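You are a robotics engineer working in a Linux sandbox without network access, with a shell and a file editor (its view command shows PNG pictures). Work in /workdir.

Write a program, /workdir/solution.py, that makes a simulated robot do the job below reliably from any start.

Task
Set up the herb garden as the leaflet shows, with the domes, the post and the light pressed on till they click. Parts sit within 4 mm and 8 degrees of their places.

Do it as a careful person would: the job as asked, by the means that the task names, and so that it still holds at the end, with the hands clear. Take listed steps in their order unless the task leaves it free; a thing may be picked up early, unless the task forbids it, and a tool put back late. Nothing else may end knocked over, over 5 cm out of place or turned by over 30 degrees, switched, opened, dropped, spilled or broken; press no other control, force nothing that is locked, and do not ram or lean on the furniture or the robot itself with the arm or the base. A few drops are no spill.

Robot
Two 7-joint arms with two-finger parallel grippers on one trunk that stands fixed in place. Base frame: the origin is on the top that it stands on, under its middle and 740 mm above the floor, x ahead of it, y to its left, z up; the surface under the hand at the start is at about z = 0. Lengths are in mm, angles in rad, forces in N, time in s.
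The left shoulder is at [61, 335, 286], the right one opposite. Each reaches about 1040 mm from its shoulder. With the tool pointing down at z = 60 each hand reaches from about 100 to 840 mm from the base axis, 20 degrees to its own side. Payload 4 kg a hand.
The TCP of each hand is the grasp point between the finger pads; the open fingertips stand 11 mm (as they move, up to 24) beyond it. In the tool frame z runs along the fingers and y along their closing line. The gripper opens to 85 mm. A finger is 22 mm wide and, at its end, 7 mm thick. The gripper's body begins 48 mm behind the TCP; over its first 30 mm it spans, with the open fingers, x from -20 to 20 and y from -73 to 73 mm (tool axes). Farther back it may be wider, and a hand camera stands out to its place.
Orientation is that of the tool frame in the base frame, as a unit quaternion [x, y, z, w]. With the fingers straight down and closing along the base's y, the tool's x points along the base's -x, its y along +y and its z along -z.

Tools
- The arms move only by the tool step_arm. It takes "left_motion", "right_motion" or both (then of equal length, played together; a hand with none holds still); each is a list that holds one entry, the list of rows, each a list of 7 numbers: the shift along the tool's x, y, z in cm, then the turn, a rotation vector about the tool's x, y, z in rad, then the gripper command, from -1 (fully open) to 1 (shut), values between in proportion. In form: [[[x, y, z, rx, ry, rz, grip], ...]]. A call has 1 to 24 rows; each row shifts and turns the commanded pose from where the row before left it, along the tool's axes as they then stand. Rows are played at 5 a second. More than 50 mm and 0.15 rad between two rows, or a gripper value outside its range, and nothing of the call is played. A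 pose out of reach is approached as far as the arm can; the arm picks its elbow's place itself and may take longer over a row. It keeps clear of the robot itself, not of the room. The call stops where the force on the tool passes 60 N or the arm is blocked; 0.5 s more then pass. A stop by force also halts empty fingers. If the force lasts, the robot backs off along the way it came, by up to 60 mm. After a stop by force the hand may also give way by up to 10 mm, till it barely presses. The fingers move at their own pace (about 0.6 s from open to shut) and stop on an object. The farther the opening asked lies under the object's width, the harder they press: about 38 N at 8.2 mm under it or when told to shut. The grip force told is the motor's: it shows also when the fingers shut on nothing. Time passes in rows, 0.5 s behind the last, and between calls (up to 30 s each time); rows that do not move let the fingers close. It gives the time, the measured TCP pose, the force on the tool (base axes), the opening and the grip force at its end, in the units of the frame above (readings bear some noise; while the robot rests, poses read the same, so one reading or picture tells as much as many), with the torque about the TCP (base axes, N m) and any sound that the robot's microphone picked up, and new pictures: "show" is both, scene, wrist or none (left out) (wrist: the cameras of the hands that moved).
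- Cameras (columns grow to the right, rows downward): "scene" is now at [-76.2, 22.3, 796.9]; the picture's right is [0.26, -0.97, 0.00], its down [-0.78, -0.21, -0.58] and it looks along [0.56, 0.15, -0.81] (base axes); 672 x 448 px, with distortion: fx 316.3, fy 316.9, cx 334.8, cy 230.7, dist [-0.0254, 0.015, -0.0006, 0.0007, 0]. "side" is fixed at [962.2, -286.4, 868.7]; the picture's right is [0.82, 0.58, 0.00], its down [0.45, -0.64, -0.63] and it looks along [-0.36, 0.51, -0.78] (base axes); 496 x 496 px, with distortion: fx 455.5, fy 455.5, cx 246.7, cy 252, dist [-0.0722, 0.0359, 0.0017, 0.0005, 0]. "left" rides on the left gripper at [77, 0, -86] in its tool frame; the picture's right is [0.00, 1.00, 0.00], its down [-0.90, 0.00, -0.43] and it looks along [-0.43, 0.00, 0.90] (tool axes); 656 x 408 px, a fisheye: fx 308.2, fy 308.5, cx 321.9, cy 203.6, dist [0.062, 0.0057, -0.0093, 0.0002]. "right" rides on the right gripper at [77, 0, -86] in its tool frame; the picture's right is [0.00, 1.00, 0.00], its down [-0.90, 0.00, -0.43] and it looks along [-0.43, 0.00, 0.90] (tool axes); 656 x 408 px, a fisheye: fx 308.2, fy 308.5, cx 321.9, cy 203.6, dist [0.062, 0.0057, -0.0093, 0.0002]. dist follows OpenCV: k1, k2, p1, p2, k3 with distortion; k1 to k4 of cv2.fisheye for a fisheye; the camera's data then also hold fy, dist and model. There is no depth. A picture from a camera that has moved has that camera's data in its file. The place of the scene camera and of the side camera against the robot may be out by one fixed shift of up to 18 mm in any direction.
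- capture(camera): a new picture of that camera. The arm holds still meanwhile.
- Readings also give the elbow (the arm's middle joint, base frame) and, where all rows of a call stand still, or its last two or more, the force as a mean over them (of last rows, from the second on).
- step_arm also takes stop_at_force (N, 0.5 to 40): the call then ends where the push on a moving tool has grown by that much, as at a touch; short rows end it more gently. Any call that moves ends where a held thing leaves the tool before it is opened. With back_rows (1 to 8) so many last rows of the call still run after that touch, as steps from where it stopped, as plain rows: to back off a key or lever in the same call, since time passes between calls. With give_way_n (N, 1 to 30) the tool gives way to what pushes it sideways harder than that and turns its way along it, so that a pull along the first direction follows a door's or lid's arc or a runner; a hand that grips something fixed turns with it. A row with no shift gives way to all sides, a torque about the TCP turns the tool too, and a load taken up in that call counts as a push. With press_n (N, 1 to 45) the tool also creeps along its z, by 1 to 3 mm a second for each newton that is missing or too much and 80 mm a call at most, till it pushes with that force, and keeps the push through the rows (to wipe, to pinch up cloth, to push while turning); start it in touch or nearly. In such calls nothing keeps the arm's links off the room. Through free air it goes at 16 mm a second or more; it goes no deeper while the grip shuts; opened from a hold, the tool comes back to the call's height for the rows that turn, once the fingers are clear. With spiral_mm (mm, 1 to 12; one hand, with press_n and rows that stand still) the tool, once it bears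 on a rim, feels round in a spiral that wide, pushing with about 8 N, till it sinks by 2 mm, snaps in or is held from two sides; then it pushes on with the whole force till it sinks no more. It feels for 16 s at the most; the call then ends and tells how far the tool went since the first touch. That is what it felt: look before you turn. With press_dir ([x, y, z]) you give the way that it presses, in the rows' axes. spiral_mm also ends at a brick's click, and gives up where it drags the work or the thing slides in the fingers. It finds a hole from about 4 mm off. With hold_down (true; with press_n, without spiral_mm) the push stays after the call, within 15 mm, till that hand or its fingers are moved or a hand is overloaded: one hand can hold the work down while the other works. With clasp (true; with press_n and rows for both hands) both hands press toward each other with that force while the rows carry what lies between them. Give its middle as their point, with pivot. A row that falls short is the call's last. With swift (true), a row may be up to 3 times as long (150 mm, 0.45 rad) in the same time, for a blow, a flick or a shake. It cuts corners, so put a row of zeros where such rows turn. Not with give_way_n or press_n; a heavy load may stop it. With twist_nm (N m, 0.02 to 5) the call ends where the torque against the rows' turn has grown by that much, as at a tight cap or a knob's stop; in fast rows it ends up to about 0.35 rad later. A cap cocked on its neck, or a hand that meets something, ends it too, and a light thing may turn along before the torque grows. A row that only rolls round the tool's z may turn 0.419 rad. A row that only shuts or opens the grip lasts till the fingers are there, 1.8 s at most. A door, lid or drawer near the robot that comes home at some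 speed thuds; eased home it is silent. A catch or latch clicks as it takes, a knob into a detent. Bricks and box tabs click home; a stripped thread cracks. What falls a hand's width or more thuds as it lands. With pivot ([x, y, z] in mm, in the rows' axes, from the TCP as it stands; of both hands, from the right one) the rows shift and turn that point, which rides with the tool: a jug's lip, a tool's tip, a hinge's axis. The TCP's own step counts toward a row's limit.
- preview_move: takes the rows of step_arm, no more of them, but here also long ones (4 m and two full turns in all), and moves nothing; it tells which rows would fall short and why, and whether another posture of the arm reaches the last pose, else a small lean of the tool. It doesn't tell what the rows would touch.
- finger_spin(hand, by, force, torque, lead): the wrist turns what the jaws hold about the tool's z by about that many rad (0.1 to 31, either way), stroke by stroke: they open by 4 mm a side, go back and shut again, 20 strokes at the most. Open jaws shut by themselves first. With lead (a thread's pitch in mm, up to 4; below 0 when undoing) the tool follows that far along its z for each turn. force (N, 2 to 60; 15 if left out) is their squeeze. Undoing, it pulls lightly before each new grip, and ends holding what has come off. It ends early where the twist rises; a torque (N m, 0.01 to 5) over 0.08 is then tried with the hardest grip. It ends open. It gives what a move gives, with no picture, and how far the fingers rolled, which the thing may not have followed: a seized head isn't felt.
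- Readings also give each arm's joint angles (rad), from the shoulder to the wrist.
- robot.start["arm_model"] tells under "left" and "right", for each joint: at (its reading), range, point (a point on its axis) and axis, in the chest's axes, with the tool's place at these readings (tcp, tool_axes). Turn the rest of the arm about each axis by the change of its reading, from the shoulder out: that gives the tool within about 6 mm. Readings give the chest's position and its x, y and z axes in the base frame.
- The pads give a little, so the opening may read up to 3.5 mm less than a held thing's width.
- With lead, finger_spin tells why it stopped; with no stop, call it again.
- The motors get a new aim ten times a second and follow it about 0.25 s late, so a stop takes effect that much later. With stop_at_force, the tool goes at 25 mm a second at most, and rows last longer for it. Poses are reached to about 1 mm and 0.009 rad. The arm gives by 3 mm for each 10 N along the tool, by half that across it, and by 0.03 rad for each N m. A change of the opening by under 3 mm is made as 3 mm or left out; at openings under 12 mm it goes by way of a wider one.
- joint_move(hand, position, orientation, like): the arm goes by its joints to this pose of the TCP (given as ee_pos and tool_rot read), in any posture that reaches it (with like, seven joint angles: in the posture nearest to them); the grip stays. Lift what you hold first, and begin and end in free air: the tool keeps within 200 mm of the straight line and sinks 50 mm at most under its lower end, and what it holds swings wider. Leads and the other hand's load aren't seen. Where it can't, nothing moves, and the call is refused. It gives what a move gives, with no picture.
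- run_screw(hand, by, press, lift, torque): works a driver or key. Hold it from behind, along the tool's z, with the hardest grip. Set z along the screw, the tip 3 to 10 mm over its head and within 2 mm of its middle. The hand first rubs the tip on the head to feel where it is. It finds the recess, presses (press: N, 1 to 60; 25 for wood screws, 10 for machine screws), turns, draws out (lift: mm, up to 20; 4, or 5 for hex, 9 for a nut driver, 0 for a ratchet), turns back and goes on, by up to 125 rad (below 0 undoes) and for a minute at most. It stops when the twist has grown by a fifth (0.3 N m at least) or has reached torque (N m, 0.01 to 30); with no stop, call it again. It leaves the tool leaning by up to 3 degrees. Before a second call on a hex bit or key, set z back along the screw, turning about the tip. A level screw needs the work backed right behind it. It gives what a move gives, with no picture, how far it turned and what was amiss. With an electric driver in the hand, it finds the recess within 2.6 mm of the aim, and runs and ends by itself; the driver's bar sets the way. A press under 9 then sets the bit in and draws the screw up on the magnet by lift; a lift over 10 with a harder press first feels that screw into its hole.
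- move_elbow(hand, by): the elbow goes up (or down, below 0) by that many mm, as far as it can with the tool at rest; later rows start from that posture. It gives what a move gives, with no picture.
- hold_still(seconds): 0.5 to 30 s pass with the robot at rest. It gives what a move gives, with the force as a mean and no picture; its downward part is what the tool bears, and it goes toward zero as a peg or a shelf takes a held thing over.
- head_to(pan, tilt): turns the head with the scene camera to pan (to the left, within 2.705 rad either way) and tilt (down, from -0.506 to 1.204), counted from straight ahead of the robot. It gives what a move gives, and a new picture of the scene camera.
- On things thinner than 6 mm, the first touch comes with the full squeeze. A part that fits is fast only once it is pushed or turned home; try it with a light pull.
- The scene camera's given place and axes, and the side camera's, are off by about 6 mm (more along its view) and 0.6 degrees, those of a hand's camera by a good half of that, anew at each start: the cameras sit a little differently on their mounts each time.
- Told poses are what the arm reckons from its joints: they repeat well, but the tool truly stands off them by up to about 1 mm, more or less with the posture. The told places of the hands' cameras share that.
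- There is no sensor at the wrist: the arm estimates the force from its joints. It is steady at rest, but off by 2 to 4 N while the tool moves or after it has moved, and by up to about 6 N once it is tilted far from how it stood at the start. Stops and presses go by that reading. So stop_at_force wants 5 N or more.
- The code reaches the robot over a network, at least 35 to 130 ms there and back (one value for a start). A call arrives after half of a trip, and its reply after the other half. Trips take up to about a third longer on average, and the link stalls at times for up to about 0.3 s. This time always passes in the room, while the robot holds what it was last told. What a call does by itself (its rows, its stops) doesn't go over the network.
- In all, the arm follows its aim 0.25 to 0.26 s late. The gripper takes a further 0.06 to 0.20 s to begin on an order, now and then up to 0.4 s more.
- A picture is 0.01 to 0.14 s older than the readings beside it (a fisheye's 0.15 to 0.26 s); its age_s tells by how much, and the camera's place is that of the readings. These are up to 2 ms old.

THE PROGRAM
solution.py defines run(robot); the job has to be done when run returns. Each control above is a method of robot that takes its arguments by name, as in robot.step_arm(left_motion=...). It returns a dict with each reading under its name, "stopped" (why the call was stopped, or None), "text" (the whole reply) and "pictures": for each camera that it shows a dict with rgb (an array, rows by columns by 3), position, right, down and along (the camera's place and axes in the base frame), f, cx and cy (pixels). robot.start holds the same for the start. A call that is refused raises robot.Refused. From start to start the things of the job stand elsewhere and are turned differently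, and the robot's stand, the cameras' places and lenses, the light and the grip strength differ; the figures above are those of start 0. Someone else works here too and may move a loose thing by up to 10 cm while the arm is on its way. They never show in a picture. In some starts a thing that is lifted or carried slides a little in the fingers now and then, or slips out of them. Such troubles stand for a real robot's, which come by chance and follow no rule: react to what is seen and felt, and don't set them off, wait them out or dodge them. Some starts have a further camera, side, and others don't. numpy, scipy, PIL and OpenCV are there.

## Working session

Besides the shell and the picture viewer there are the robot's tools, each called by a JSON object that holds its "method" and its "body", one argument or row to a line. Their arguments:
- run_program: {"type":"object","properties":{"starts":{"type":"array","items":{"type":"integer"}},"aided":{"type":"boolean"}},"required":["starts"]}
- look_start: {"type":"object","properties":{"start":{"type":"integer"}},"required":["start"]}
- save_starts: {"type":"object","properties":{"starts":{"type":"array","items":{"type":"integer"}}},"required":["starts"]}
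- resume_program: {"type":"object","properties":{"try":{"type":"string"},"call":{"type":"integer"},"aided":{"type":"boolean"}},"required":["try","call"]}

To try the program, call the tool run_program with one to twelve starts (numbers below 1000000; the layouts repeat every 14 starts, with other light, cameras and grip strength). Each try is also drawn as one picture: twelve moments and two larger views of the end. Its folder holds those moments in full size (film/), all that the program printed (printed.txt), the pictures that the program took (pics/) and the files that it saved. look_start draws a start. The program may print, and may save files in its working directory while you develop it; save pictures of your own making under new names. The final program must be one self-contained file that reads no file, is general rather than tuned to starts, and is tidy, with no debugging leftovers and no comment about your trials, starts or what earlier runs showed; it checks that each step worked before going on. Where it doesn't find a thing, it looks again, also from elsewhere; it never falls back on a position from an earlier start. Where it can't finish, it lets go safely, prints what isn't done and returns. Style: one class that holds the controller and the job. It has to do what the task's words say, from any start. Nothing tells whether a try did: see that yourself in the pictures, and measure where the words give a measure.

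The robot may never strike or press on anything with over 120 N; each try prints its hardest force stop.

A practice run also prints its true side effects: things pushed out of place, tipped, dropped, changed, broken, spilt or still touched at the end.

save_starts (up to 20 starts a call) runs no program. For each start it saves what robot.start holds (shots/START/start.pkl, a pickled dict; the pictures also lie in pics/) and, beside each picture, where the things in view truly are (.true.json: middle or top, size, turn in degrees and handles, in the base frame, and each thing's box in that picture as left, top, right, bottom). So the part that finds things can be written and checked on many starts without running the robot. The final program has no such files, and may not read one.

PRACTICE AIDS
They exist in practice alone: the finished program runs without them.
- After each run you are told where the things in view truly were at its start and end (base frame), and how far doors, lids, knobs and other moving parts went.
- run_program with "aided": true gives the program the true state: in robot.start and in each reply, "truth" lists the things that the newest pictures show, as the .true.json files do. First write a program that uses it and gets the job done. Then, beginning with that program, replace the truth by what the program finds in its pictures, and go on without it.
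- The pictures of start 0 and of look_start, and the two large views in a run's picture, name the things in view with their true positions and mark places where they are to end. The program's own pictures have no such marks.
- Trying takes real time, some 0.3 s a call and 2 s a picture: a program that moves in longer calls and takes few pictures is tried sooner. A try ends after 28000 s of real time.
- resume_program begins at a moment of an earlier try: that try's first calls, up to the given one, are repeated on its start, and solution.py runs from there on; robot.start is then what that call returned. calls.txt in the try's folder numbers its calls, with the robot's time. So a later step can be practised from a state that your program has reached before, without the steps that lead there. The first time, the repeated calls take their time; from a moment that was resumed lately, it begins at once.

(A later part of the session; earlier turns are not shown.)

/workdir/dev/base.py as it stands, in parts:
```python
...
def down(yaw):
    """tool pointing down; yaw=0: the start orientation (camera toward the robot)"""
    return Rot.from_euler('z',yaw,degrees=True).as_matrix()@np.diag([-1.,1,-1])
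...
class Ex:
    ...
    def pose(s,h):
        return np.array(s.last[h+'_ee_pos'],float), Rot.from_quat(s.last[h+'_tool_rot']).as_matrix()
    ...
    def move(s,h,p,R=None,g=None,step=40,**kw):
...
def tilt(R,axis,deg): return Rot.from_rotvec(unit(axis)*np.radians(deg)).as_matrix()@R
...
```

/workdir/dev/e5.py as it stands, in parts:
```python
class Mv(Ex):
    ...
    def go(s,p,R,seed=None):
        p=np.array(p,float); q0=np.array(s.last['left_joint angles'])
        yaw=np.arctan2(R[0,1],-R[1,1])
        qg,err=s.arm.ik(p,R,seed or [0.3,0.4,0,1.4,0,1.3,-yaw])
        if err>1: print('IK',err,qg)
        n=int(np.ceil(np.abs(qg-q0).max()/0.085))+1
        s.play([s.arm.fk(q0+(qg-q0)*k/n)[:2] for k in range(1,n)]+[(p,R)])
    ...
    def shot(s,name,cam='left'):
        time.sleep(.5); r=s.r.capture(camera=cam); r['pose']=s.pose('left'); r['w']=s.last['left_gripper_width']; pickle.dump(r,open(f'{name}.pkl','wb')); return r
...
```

View /workdir/v/a.png

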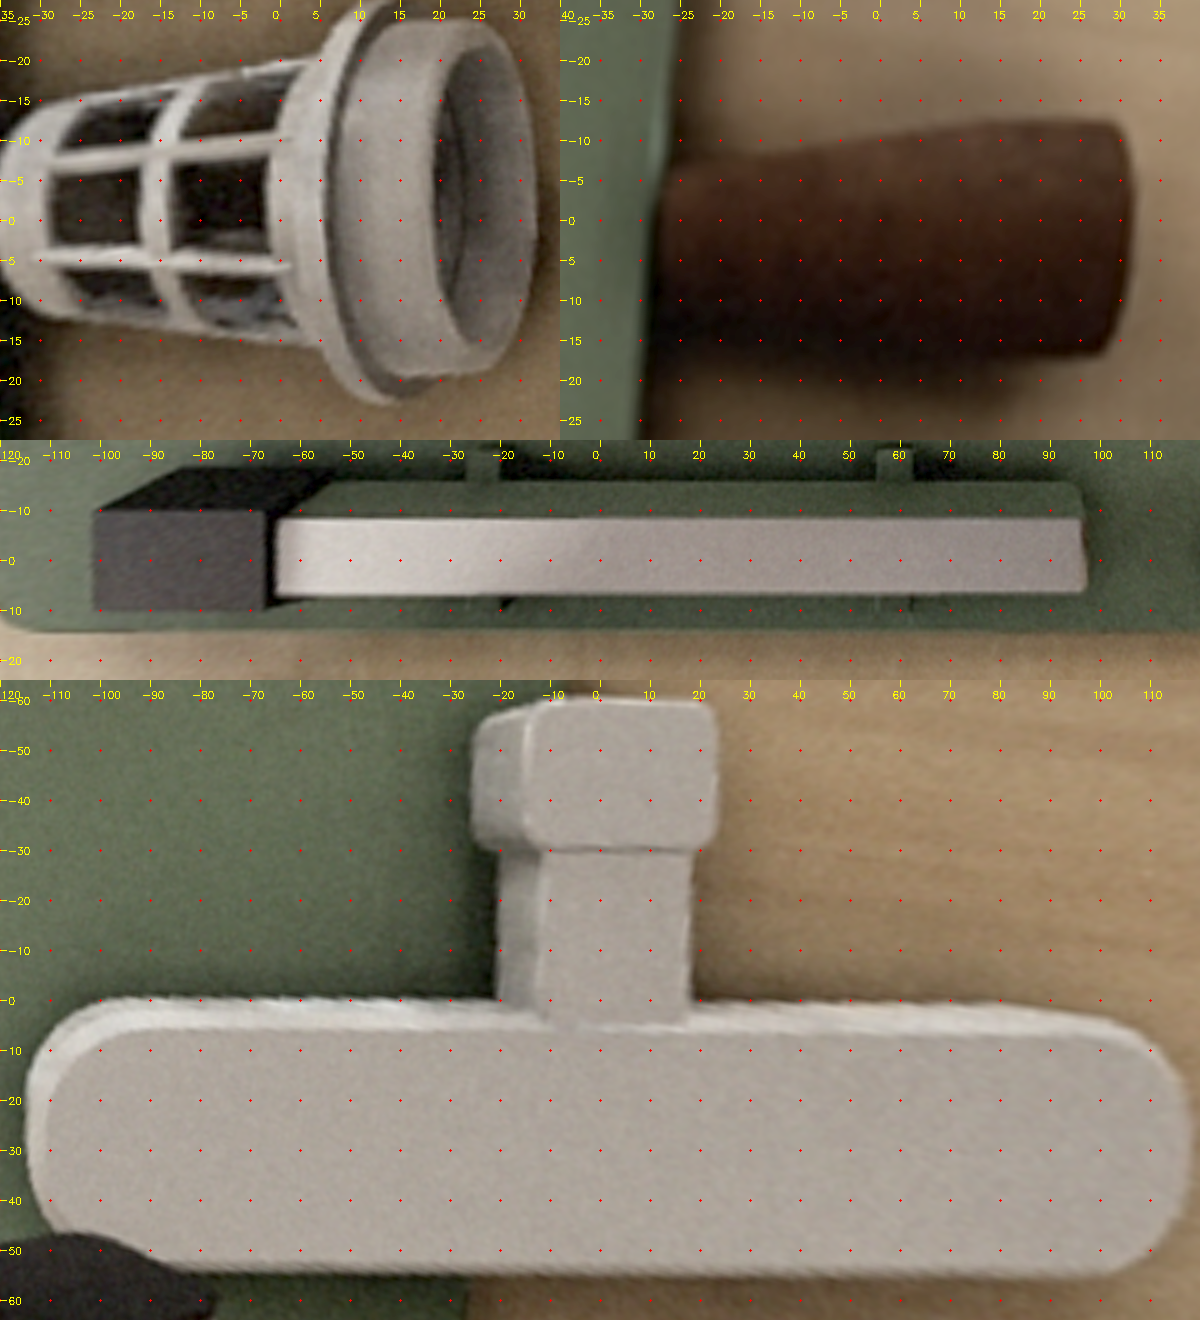

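```bash
cd /workdir; sed '/^def run/,$d' dev/e5.py > dev/mv.py; cat > dev/e6.py <<'EOF'
def run(robot):
    e=Mv(robot)
    p=e.pose('right')[0]; e.move('right',[p[0],p[1],430]); e.move('right',[450,-260,430])
    pickle.dump(robot.start,open('start.pkl','wb'))
    V=[(340,250,240,270,0),(270,170,210,180,0),(400,300,220,180,10),(330,170,230,100,0),(540,200,260,140,0),(640,220,250,180,15),(780,220,230,180,30),(880,200,190,180,50)]
    for i,(x,y,z,yaw,t) in enumerate(V):
        R=down(yaw); R=tilt(R,R[:,1],-t) if t else R
        e.go([x,y,z],R); e.shot(f's{i}')
    print('\n'*1500)
EOF
cat dev/base.py dev/mv.py dev/e6.py > solution.py
```

```text
(no output)
```

{"method": "run_program", "body": {
  "starts": [14,15,16,17,18,19,20],
  "aided": true
}}

```text
start 14: the program ran to its end; ended at 33 s after 18 calls; force stops 2, the hardest at 77 N; side effects: none; picture: runs/008_start14/film.png
truly, at the start (base frame, mm): herb garden tank middle [552.0, 225.0, 39.0], turned -87.0 degrees; grow deck middle [743.0, 197.0, 22.0], turned -90.0 degrees; grow basket middle [229.0, 276.0, 36.0], turned 82.0 degrees; peat plug middle [422.0, 280.0, 12.0], turned 127.0 degrees; grow basket middle [357.0, 200.0, 36.0], turned 180.0 degrees; peat plug middle [393.0, 364.0, 28.0], turned 73.0 degrees; grow basket middle [372.0, 127.0, 36.0], turned 44.0 degrees; peat plug middle [284.0, 111.0, 38.0], turned 180.0 degrees; grow dome middle [284.0, 346.0, 25.0], turned 97.0 degrees; grow dome middle [217.0, 201.0, 25.0], turned 180.0 degrees; grow dome middle [216.0, 111.0, 25.0], turned 180.0 degrees; lamp post middle [159.0, 201.0, 24.0], turned 0.0 degrees; grow light middle [958.0, 198.0, 21.0], turned 4.0 degrees; herb garden leaflet middle [594.0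, -105.0, 133.0], turned 172.0 degrees; herb garden parts board middle [263.0, 201.0, 12.0], turned 180.0 degrees
truly, at the end (base frame, mm): herb garden tank middle [389.0, -18.0, 39.0], turned -161.0 degrees; grow deck middle [582.0, -122.0, 11.0], turned -91.0 degrees; grow basket middle [211.0, 289.0, 36.0], turned 76.0 degrees; peat plug middle [422.0, 280.0, 12.0], turned 127.0 degrees; grow basket middle [330.0, 200.0, 36.0], turned 174.0 degrees; peat plug middle [393.0, 364.0, 28.0], turned 73.0 degrees; grow basket middle [338.0, 126.0, 36.0], turned 38.0 degrees; peat plug middle [248.0, 119.0, 38.0], turned 173.0 degrees; grow dome middle [274.0, 352.0, 25.0], turned 90.0 degrees; grow dome middle [191.0, 216.0, 25.0], turned 174.0 degrees; grow dome middle [182.0, 126.0, 25.0], turned 174.0 degrees; lamp post middle [134.0, 222.0, 24.0], turned -6.0 degrees; grow light middle [958.0, 198.0, 21.0], turned 4.0 degrees; herb garden leaflet middle [470.0, -354.0, 133.0], turned -180.0 degrees; herb garden parts board middle [236.0, 211.0, 12.0], turned 173.0 degrees
on the tool passed its limit at 77 N (the readings are from after the stop); the commanded pose is now the measured one {}
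   >> ['stops so far: 1, the hardest at 77 N', 'stopped in row 9 (left hand): the force on the tool passed its limit at 77 N (the readings are from after the stop); the commanded pose is now the measured one']
IK 1158.1394565150565 [ 1.28106223  2.14911    -1.02079471  0.08491    -1.67606622  1.99204
 -3.00433   ]
t=32.5 left at [ 444.2 -151.8   48.8] err [-435.8 -351.8 -141.2] 41.61 F [-1.8, 1.6, 0.2] T [-0.25, -0.17, -0.09] w 85.2 0.1 q [0.503, 1.593, -0.117, 0.257, -0.796, 1.909, -1.347] stop stopped in row 15 (left hand): the force on the tool passed its limit at 60 N (the readings are from after the stop); the commanded pose is now the measured one {}
   >> ['stops so far: 2, the hardest at 77 N', 'stopped in row 15 (left hand): the force on the tool passed its limit at 60 N (the readings are from after the stop); the commanded pose is now the measured one']

start 15: the program ran to its end; ended at 31 s after 18 calls; force stops 2, the hardest at 80 N; side effects: herb tank is still touched; picture: runs/008_start15/film.png
truly, at the start (base frame, mm): herb garden tank middle [561.0, 208.0, 39.0], turned 103.0 degrees; grow deck middle [806.0, 264.0, 22.0], turned -95.0 degrees; grow basket middle [394.0, 325.0, 36.0], turned -95.0 degrees; peat plug middle [292.0, 293.0, 38.0], turned 104.0 degrees; grow basket middle [406.0, 214.0, 36.0], turned -74.0 degrees; peat plug middle [323.0, 202.0, 38.0], turned 179.0 degrees; grow basket middle [393.0, 110.0, 36.0], turned 179.0 degrees; peat plug middle [321.0, 112.0, 38.0], turned 179.0 degrees; grow dome middle [303.0, 362.0, 22.0], turned 119.0 degrees; grow dome middle [255.0, 204.0, 25.0], turned 179.0 degrees; grow dome middle [253.0, 114.0, 25.0], turned 179.0 degrees; lamp post middle [197.0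, 205.0, 24.0], turned -1.0 degrees; grow light middle [968.0, 175.0, 21.0], turned 82.0 degrees; herb garden leaflet middle [512.0, -104.0, 133.0], turned -173.0 degrees; herb garden parts board middle [301.0, 203.0, 12.0], turned 179.0 degrees
truly, at the end (base frame, mm): herb garden tank middle [536.0, 165.0, 39.0], turned 98.0 degrees; grow deck middle [806.0, 264.0, 22.0], turned -95.0 degrees; grow basket middle [394.0, 325.0, 36.0], turned -95.0 degrees; peat plug middle [292.0, 293.0, 38.0], turned 104.0 degrees; grow basket middle [406.0, 214.0, 36.0], turned -74.0 degrees; peat plug middle [323.0, 202.0, 38.0], turned 179.0 degrees; grow basket middle [393.0, 110.0, 36.0], turned 179.0 degrees; peat plug middle [321.0, 112.0, 38.0], turned 179.0 degrees; grow dome middle [303.0, 362.0, 22.0], turned 119.0 degrees; grow dome middle [255.0, 204.0, 25.0], turned 179.0 degrees; grow dome middle [253.0, 114.0, 25.0], turned 179.0 degrees; lamp post middle [197.0, 205.0, 24.0], turned -1.0 degrees; grow light middle [968.0, 175.0, 21.0], turned 82.0 degrees; herb garden parts board middle [866.0, 208.0, 5.0], turned 169.0 degrees; herb garden leaflet middle [512.0, -104.0, 133.0], turned -173.0 degrees; herb garden parts board middle [301.0, 203.0, 12.0], turned 179.0 degrees
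the force on the tool passed its limit at 80 N (the readings are from after the stop); the commanded pose is now the measured one {}
   >> ['stops so far: 1, the hardest at 80 N', 'stopped in row 7 (left hand): the force on the tool passed its limit at 80 N (the readings are from after the stop); the commanded pose is now the measured one']
IK 1160.3259199584602 [ 1.29534174  2.14911    -1.03517428  0.08491    -1.69878363  1.99204
 -3.00433   ]
t=30.8 left at [622.9 162.2  85.2] err [-257.1  -37.8 -104.8] 26.96 F [0.6, -1.5, 4.5] T [0.24, 0.3, 0.09] w 86.0 1.1 q [0.201, 1.414, 0.328, 0.157, -0.546, 2.077, -0.562] stop stopped in row 4 (left hand): the force on the tool passed its limit at 60 N (the readings are from after the stop); the commanded pose is now the measured one {}
   >> ['stops so far: 2, the hardest at 80 N', 'stopped in row 4 (left hand): the force on the tool passed its limit at 60 N (the readings are from after the stop); the commanded pose is now the measured one']

start 16: the program ran to its end; ended at 33 s after 18 calls; force stops 2, the hardest at 75 N; side effects: herb tank is still touched; picture: runs/008_start16/film.png
truly, at the start (base frame, mm): herb garden tank middle [596.0, 244.0, 39.0], turned 61.0 degrees; grow deck middle [824.0, 213.0, 22.0], turned -92.0 degrees; grow basket middle [190.0, 348.0, 36.0], turned 127.0 degrees; peat plug middle [297.0, 292.0, 38.0], turned 180.0 degrees; grow basket middle [240.0, 127.0, 36.0], turned -43.0 degrees; peat plug middle [297.0, 202.0, 38.0], turned 180.0 degrees; grow basket middle [348.0, 121.0, 36.0], turned 89.0 degrees; peat plug middle [236.0, 268.0, 38.0], turned -84.0 degrees; grow dome middle [271.0, 348.0, 25.0], turned -176.0 degrees; grow dome middle [229.0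, 202.0, 25.0], turned -180.0 degrees; grow dome middle [421.0, 118.0, 21.0], turned -92.0 degrees; lamp post middle [171.0, 202.0, 24.0], turned 0.0 degrees; grow light middle [997.0, 172.0, 21.0], turned 100.0 degrees; herb garden leaflet middle [541.0, -102.0, 133.0], turned 169.0 degrees; herb garden parts board middle [275.0, 202.0, 12.0], turned 180.0 degrees
truly, at the end (base frame, mm): herb garden tank middle [471.0, 72.0, 39.0], turned 69.0 degrees; grow deck middle [824.0, 213.0, 22.0], turned -92.0 degrees; grow basket middle [189.0, 349.0, 36.0], turned 125.0 degrees; peat plug middle [294.0, 290.0, 38.0], turned 178.0 degrees; grow basket middle [233.0, 126.0, 36.0], turned -44.0 degrees; peat plug middle [292.0, 200.0, 38.0], turned 178.0 degrees; grow basket middle [341.0, 117.0, 36.0], turned 88.0 degrees; peat plug middle [232.0, 268.0, 38.0], turned -86.0 degrees; grow dome middle [270.0, 347.0, 25.0], turned -178.0 degrees; grow dome middle [224.0, 202.0, 25.0], turned 178.0 degrees; grow dome middle [378.0, 62.0, 25.0], turned -76.0 degrees; lamp post middle [166.0, 203.0, 24.0], turned -1.0 degrees; grow light middle [997.0, 172.0, 21.0], turned 100.0 degrees; herb garden leaflet middle [479.0, -207.0, 133.0], turned 171.0 degrees; herb garden parts board middle [269.0, 200.0, 12.0], turned 178.0 degrees
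force on the tool passed its limit at 75 N (the readings are from after the stop); the commanded pose is now the measured one {}
   >> ['stops so far: 1, the hardest at 75 N', 'stopped in row 8 (left hand): the force on the tool passed its limit at 75 N (the readings are from after the stop); the commanded pose is now the measured one']
IK 1158.8078113069698 [ 1.28616336  2.14911    -1.02682857  0.08491    -1.68502499  1.99204
 -3.00433   ]
t=32.1 left at [484.4 -90.2  63.1] err [-395.6 -290.2 -126.9] 28.89 F [-3.3, 3.3, 0.2] T [-0.18, -0.19, 0.25] w 85.2 0.2 q [0.464, 1.557, 0.234, 0.188, -1.002, 2.04, -1.075] stop stopped in row 12 (left hand): the force on the tool passed its limit at 60 N (the readings are from after the stop); the commanded pose is now the measured one {}
   >> ['stops so far: 2, the hardest at 75 N', 'stopped in row 12 (left hand): the force on the tool passed its limit at 60 N (the readings are from after the stop); the commanded pose is now the measured one']

start 17: the program ran to its end; ended at 30 s after 18 calls; force stops 2, the hardest at 60 N; side effects: herb tank is still touched; picture: runs/008_start17/film.png
truly, at the start (base frame, mm): herb garden tank middle [574.0, 232.0, 39.0], turned 1.0 degrees; grow deck middle [809.0, 170.0, 22.0], turned -90.0 degrees; grow basket middle [378.0, 325.0, 36.0], turned 13.0 degrees; peat plug middle [224.0, 363.0, 28.0], turned -168.0 degrees; grow basket middle [369.0, 202.0, 36.0], turned -180.0 degrees; peat plug middle [317.0, 334.0, 38.0], turned 8.0 degrees; grow basket middle [441.0, 99.0, 19.0], turned 79.0 degrees; peat plug middle [164.0, 60.0, 38.0], turned 170.0 degrees; grow dome middle [229.0, 292.0, 25.0], turned 180.0 degrees; grow dome middle [229.0, 202.0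, 25.0], turned -180.0 degrees; grow dome middle [229.0, 112.0, 25.0], turned -180.0 degrees; lamp post middle [171.0, 202.0, 24.0], turned 0.0 degrees; grow light middle [1029.0, 161.0, 20.0], turned 7.0 degrees; herb garden leaflet middle [583.0, -106.0, 133.0], turned 177.0 degrees; herb garden parts board middle [275.0, 202.0, 12.0], turned -180.0 degrees
truly, at the end (base frame, mm): herb garden tank middle [538.0, 72.0, 39.0], turned 4.0 degrees; grow deck middle [809.0, 170.0, 22.0], turned -90.0 degrees; grow basket middle [377.0, 324.0, 36.0], turned 13.0 degrees; peat plug middle [224.0, 363.0, 28.0], turned -168.0 degrees; grow basket middle [368.0, 201.0, 36.0], turned 180.0 degrees; peat plug middle [317.0, 333.0, 38.0], turned 8.0 degrees; grow basket middle [360.0, 14.0, 20.0], turned 107.0 degrees; peat plug middle [161.0, 60.0, 38.0], turned 169.0 degrees; grow dome middle [228.0, 292.0, 25.0], turned 179.0 degrees; grow dome middle [227.0, 202.0, 25.0], turned 180.0 degrees; grow dome middle [227.0, 112.0, 25.0], turned 180.0 degrees; lamp post middle [169.0, 202.0, 24.0], turned 0.0 degrees; grow light middle [1029.0, 161.0, 20.0], turned 7.0 degrees; herb garden leaflet middle [584.0, -112.0, 133.0], turned 178.0 degrees; herb garden parts board middle [881.0, 169.0, 5.0], turned 180.0 degrees; herb garden parts board middle [273.0, 201.0, 12.0], turned 179.0 degrees
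 force on the tool passed its limit at 60 N (the readings are from after the stop); the commanded pose is now the measured one {}
   >> ['stops so far: 1, the hardest at 60 N', 'stopped in row 8 (left hand): the force on the tool passed its limit at 60 N (the readings are from after the stop); the commanded pose is now the measured one']
IK 1159.8203461840976 [ 1.28783243  2.14911    -1.02727169  0.08491    -1.68611341  1.99204
 -3.00433   ]
t=29.4 left at [592.3  86.2  40.4] err [-287.7 -113.8 -149.6] 28.46 F [4.7, -2.1, 4.3] T [0.05, -0.05, -0.22] w 85.3 0.1 q [0.291, 1.419, 0.265, 0.337, -0.595, 1.929, -0.686] stop stopped in row 9 (left hand): the force on the tool passed its limit at 60 N (the readings are from after the stop); the commanded pose is now the measured one {}
   >> ['stops so far: 2, the hardest at 60 N', 'stopped in row 9 (left hand): the force on the tool passed its limit at 60 N (the readings are from after the stop); the commanded pose is now the measured one']

start 18: the program ran to its end; ended at 32 s after 18 calls; force stops 2, the hardest at 76 N; side effects: none; picture: runs/008_start18/film.png
truly, at the start (base frame, mm): herb garden tank middle [577.0, 220.0, 39.0], turned 77.0 degrees; grow deck middle [830.0, 183.0, 22.0], turned -93.0 degrees; grow basket middle [235.0, 127.0, 36.0], turned 26.0 degrees; peat plug middle [312.0, 283.0, 38.0], turned 175.0 degrees; grow basket middle [459.0, 189.0, 20.0], turned -75.0 degrees; peat plug middle [201.0, 345.0, 38.0], turned -169.0 degrees; grow basket middle [402.0, 104.0, 36.0], turned 171.0 degrees; peat plug middle [295.0, 104.0, 38.0], turned 175.0 degrees; grow dome middle [402.0, 348.0, 21.0], turned -63.0 degrees; grow dome middle [244.0, 214.0, 25.0], turned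 33.0 degrees; grow dome middle [189.0, 46.0, 23.0], turned -32.0 degrees; lamp post middle [178.0, 205.0, 24.0], turned -5.0 degrees; grow light middle [983.0, 167.0, 21.0], turned -92.0 degrees; herb garden leaflet middle [522.0, -92.0, 133.0], turned 178.0 degrees; herb garden parts board middle [281.0, 195.0, 12.0], turned 175.0 degrees
truly, at the end (base frame, mm): herb garden tank middle [408.0, -25.0, 39.0], turned 41.0 degrees; grow deck middle [830.0, 183.0, 22.0], turned -93.0 degrees; grow basket middle [211.0, 138.0, 36.0], turned 22.0 degrees; peat plug middle [298.0, 288.0, 38.0], turned 170.0 degrees; grow basket middle [480.0, 233.0, 20.0], turned 62.0 degrees; peat plug middle [193.0, 359.0, 38.0], turned -174.0 degrees; grow basket middle [354.0, 101.0, 36.0], turned 129.0 degrees; peat plug middle [268.0, 111.0, 38.0], turned 171.0 degrees; grow dome middle [399.0, 345.0, 21.0], turned -69.0 degrees; grow dome middle [227.0, 224.0, 25.0], turned 28.0 degrees; grow dome middle [171.0, 48.0, 20.0], turned -12.0 degrees; lamp post middle [160.0, 220.0, 24.0], turned -9.0 degrees; grow light middle [983.0, 167.0, 21.0], turned -92.0 degrees; herb garden leaflet middle [384.0, -354.0, 133.0], turned -180.0 degrees
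orce on the tool passed its limit at 76 N (the readings are from after the stop); the commanded pose is now the measured one {}
   >> ['stops so far: 1, the hardest at 76 N', 'stopped in row 8 (left hand): the force on the tool passed its limit at 76 N (the readings are from after the stop); the commanded pose is now the measured one']
IK 1157.4609503294305 [ 1.27692375  2.14911    -1.01821773  0.08491    -1.66885398  1.99204
 -3.00433   ]
t=31.7 left at [ 292.6 -266.7  145.1] err [-587.4 -466.7  -44.9] 70.7 F [-6.2, 2.5, 0.4] T [0.13, 0.22, 0.44] w 83.6 0.0 q [0.677, 1.728, -0.496, 0.337, -1.058, 1.92, -1.845] stop stopped in row 22 (left hand): the force on the tool passed its limit at 64 N (the readings are from after the stop); the commanded pose is now the measured one {}
   >> ['stops so far: 2, the hardest at 76 N', 'stopped in row 22 (left hand): the force on the tool passed its limit at 64 N (the readings are from after the stop); the commanded pose is now the measured one']

start 19: the program ran to its end; ended at 31 s after 18 calls; force stops 2, the hardest at 78 N; side effects: herb deck is still touched; picture: runs/008_start19/film.png
truly, at the start (base frame, mm): herb garden tank middle [553.0, 207.0, 39.0], turned -88.0 degrees; grow deck middle [733.0, 196.0, 22.0], turned -94.0 degrees; grow basket middle [342.0, 330.0, 36.0], turned -81.0 degrees; peat plug middle [279.0, 284.0, 38.0], turned -177.0 degrees; grow basket middle [356.0, 197.0, 36.0], turned -177.0 degrees; peat plug middle [215.0, 337.0, 38.0], turned 103.0 degrees; grow basket middle [360.0, 107.0, 36.0], turned -177.0 degrees; peat plug middle [288.0, 104.0, 38.0], turned -177.0 degrees; grow dome middle [211.0, 280.0, 25.0], turned -177.0 degrees; grow dome middle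 [238.0, 204.0, 25.0], turned 158.0 degrees; grow dome middle [192.0, 47.0, 25.0], turned 4.0 degrees; lamp post middle [158.0, 188.0, 24.0], turned 3.0 degrees; grow light middle [885.0, 185.0, 21.0], turned -94.0 degrees; herb garden leaflet middle [598.0, -101.0, 133.0], turned 174.0 degrees; herb garden parts board middle [262.0, 193.0, 12.0], turned -177.0 degrees
truly, at the end (base frame, mm): herb garden tank middle [510.0, 124.0, 39.0], turned -108.0 degrees; grow deck middle [713.0, 99.0, 21.0], turned -93.0 degrees; grow basket middle [342.0, 330.0, 36.0], turned -81.0 degrees; peat plug middle [279.0, 284.0, 38.0], turned -177.0 degrees; grow basket middle [356.0, 197.0, 36.0], turned -177.0 degrees; peat plug middle [215.0, 337.0, 38.0], turned 103.0 degrees; grow basket middle [360.0, 107.0, 36.0], turned -177.0 degrees; peat plug middle [288.0, 104.0, 38.0], turned -177.0 degrees; grow dome middle [211.0, 280.0, 25.0], turned -177.0 degrees; grow dome middle [238.0, 204.0, 25.0], turned 158.0 degrees; grow dome middle [192.0, 47.0, 25.0], turned 4.0 degrees; lamp post middle [158.0, 188.0, 24.0], turned 3.0 degrees; grow light middle [885.0, 185.0, 21.0], turned -94.0 degrees; herb garden parts board middle [805.0, 190.0, 5.0], turned 176.0 degrees; herb garden leaflet middle [596.0, -123.0, 133.0], turned 176.0 degrees; herb garden parts board middle [262.0, 193.0, 12.0], turned -177.0 degrees
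 force on the tool passed its limit at 78 N (the readings are from after the stop); the commanded pose is now the measured one {}
   >> ['stops so far: 1, the hardest at 78 N', 'stopped in row 9 (left hand): the force on the tool passed its limit at 78 N (the readings are from after the stop); the commanded pose is now the measured one']
IK 1156.7935703853022 [ 1.27880036  2.14911    -1.02011456  0.08491    -1.67650219  1.99204
 -3.00433   ]
t=30.0 left at [597.2 101.9  15.5] err [-282.8  -98.1 -174.5] 30.99 F [0.8, -2.4, 3.8] T [0.35, -0.08, -0.18] w 86.1 0.9 q [0.183, 1.52, -0.002, 0.232, -0.445, 1.948, -0.759] stop stopped in row 7 (left hand): the force on the tool passed its limit at 60 N (the readings are from after the stop); the commanded pose is now the measured one {}
   >> ['stops so far: 2, the hardest at 78 N', 'stopped in row 7 (left hand): the force on the tool passed its limit at 60 N (the readings are from after the stop); the commanded pose is now the measured one']

start 20: the program ran to its end; ended at 33 s after 18 calls; force stops 2, the hardest at 81 N; side effects: herb tank is still touched; picture: runs/008_start20/film.png
truly, at the start (base frame, mm): herb garden tank middle [586.0, 164.0, 39.0], turned -80.0 degrees; grow deck middle [791.0, 199.0, 22.0], turned 76.0 degrees; grow basket middle [453.0, 327.0, 19.0], turned 38.0 degrees; peat plug middle [212.0, 332.0, 38.0], turned -5.0 degrees; grow basket middle [364.0, 207.0, 36.0], turned 178.0 degrees; peat plug middle [218.0, 281.0, 38.0], turned 135.0 degrees; grow basket middle [456.0, 119.0, 20.0], turned -126.0 degrees; peat plug middle [343.0, 142.0, 38.0], turned -16.0 degrees; grow dome middle [275.0, 368.0, 22.0], turned -148.0 degrees; grow dome middle [225.0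, 212.0, 25.0], turned 178.0 degrees; grow dome middle [222.0, 122.0, 25.0], turned 178.0 degrees; lamp post middle [167.0, 213.0, 24.0], turned -2.0 degrees; grow light middle [990.0, 143.0, 21.0], turned -74.0 degrees; herb garden leaflet middle [574.0, -103.0, 133.0], turned 179.0 degrees; herb garden parts board middle [270.0, 210.0, 12.0], turned 178.0 degrees
truly, at the end (base frame, mm): herb garden tank middle [446.0, -31.0, 39.0], turned -90.0 degrees; grow deck middle [791.0, 199.0, 22.0], turned 76.0 degrees; grow basket middle [453.0, 327.0, 19.0], turned 38.0 degrees; peat plug middle [205.0, 333.0, 38.0], turned -9.0 degrees; grow basket middle [350.0, 200.0, 36.0], turned 175.0 degrees; peat plug middle [207.0, 282.0, 38.0], turned 131.0 degrees; grow basket middle [215.0, -60.0, 20.0], turned 139.0 degrees; peat plug middle [324.0, 136.0, 38.0], turned -19.0 degrees; grow dome middle [271.0, 367.0, 22.0], turned -153.0 degrees; grow dome middle [210.0, 212.0, 25.0], turned 175.0 degrees; grow dome middle [202.0, 123.0, 25.0], turned 175.0 degrees; lamp post middle [152.0, 218.0, 24.0], turned -5.0 degrees; grow light middle [990.0, 143.0, 21.0], turned -74.0 degrees; herb garden leaflet middle [576.0, -233.0, 133.0], turned -163.0 degrees; herb garden parts board middle [255.0, 208.0, 12.0], turned 175.0 degrees; herb garden parts board middle [878.0, 183.0, 5.0], turned 176.0 degrees
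rce on the tool passed its limit at 81 N (the readings are from after the stop); the commanded pose is now the measured one {}
   >> ['stops so far: 1, the hardest at 81 N', 'stopped in row 7 (left hand): the force on the tool passed its limit at 81 N (the readings are from after the stop); the commanded pose is now the measured one']
IK 1158.6243194529407 [ 1.28319421  2.14911    -1.02355352  0.08491    -1.67941964  1.99204
 -3.00433   ]
t=32.2 left at [520.5 -35.2  62.8] err [-359.5 -235.2 -127.2] 27.71 F [1.2, -0.2, -0.4] T [0.15, -0.36, 0.16] w 85.5 0.1 q [0.365, 1.574, -0.072, 0.105, -0.632, 2.077, -1.031] stop stopped in row 12 (left hand): the force on the tool passed its limit at 60 N (the readings are from after the stop); the commanded pose is now the measured one {}
   >> ['stops so far: 2, the hardest at 81 N', 'stopped in row 12 (left hand): the force on the tool passed its limit at 60 N (the readings are from after the stop); the commanded pose is now the measured one']
```

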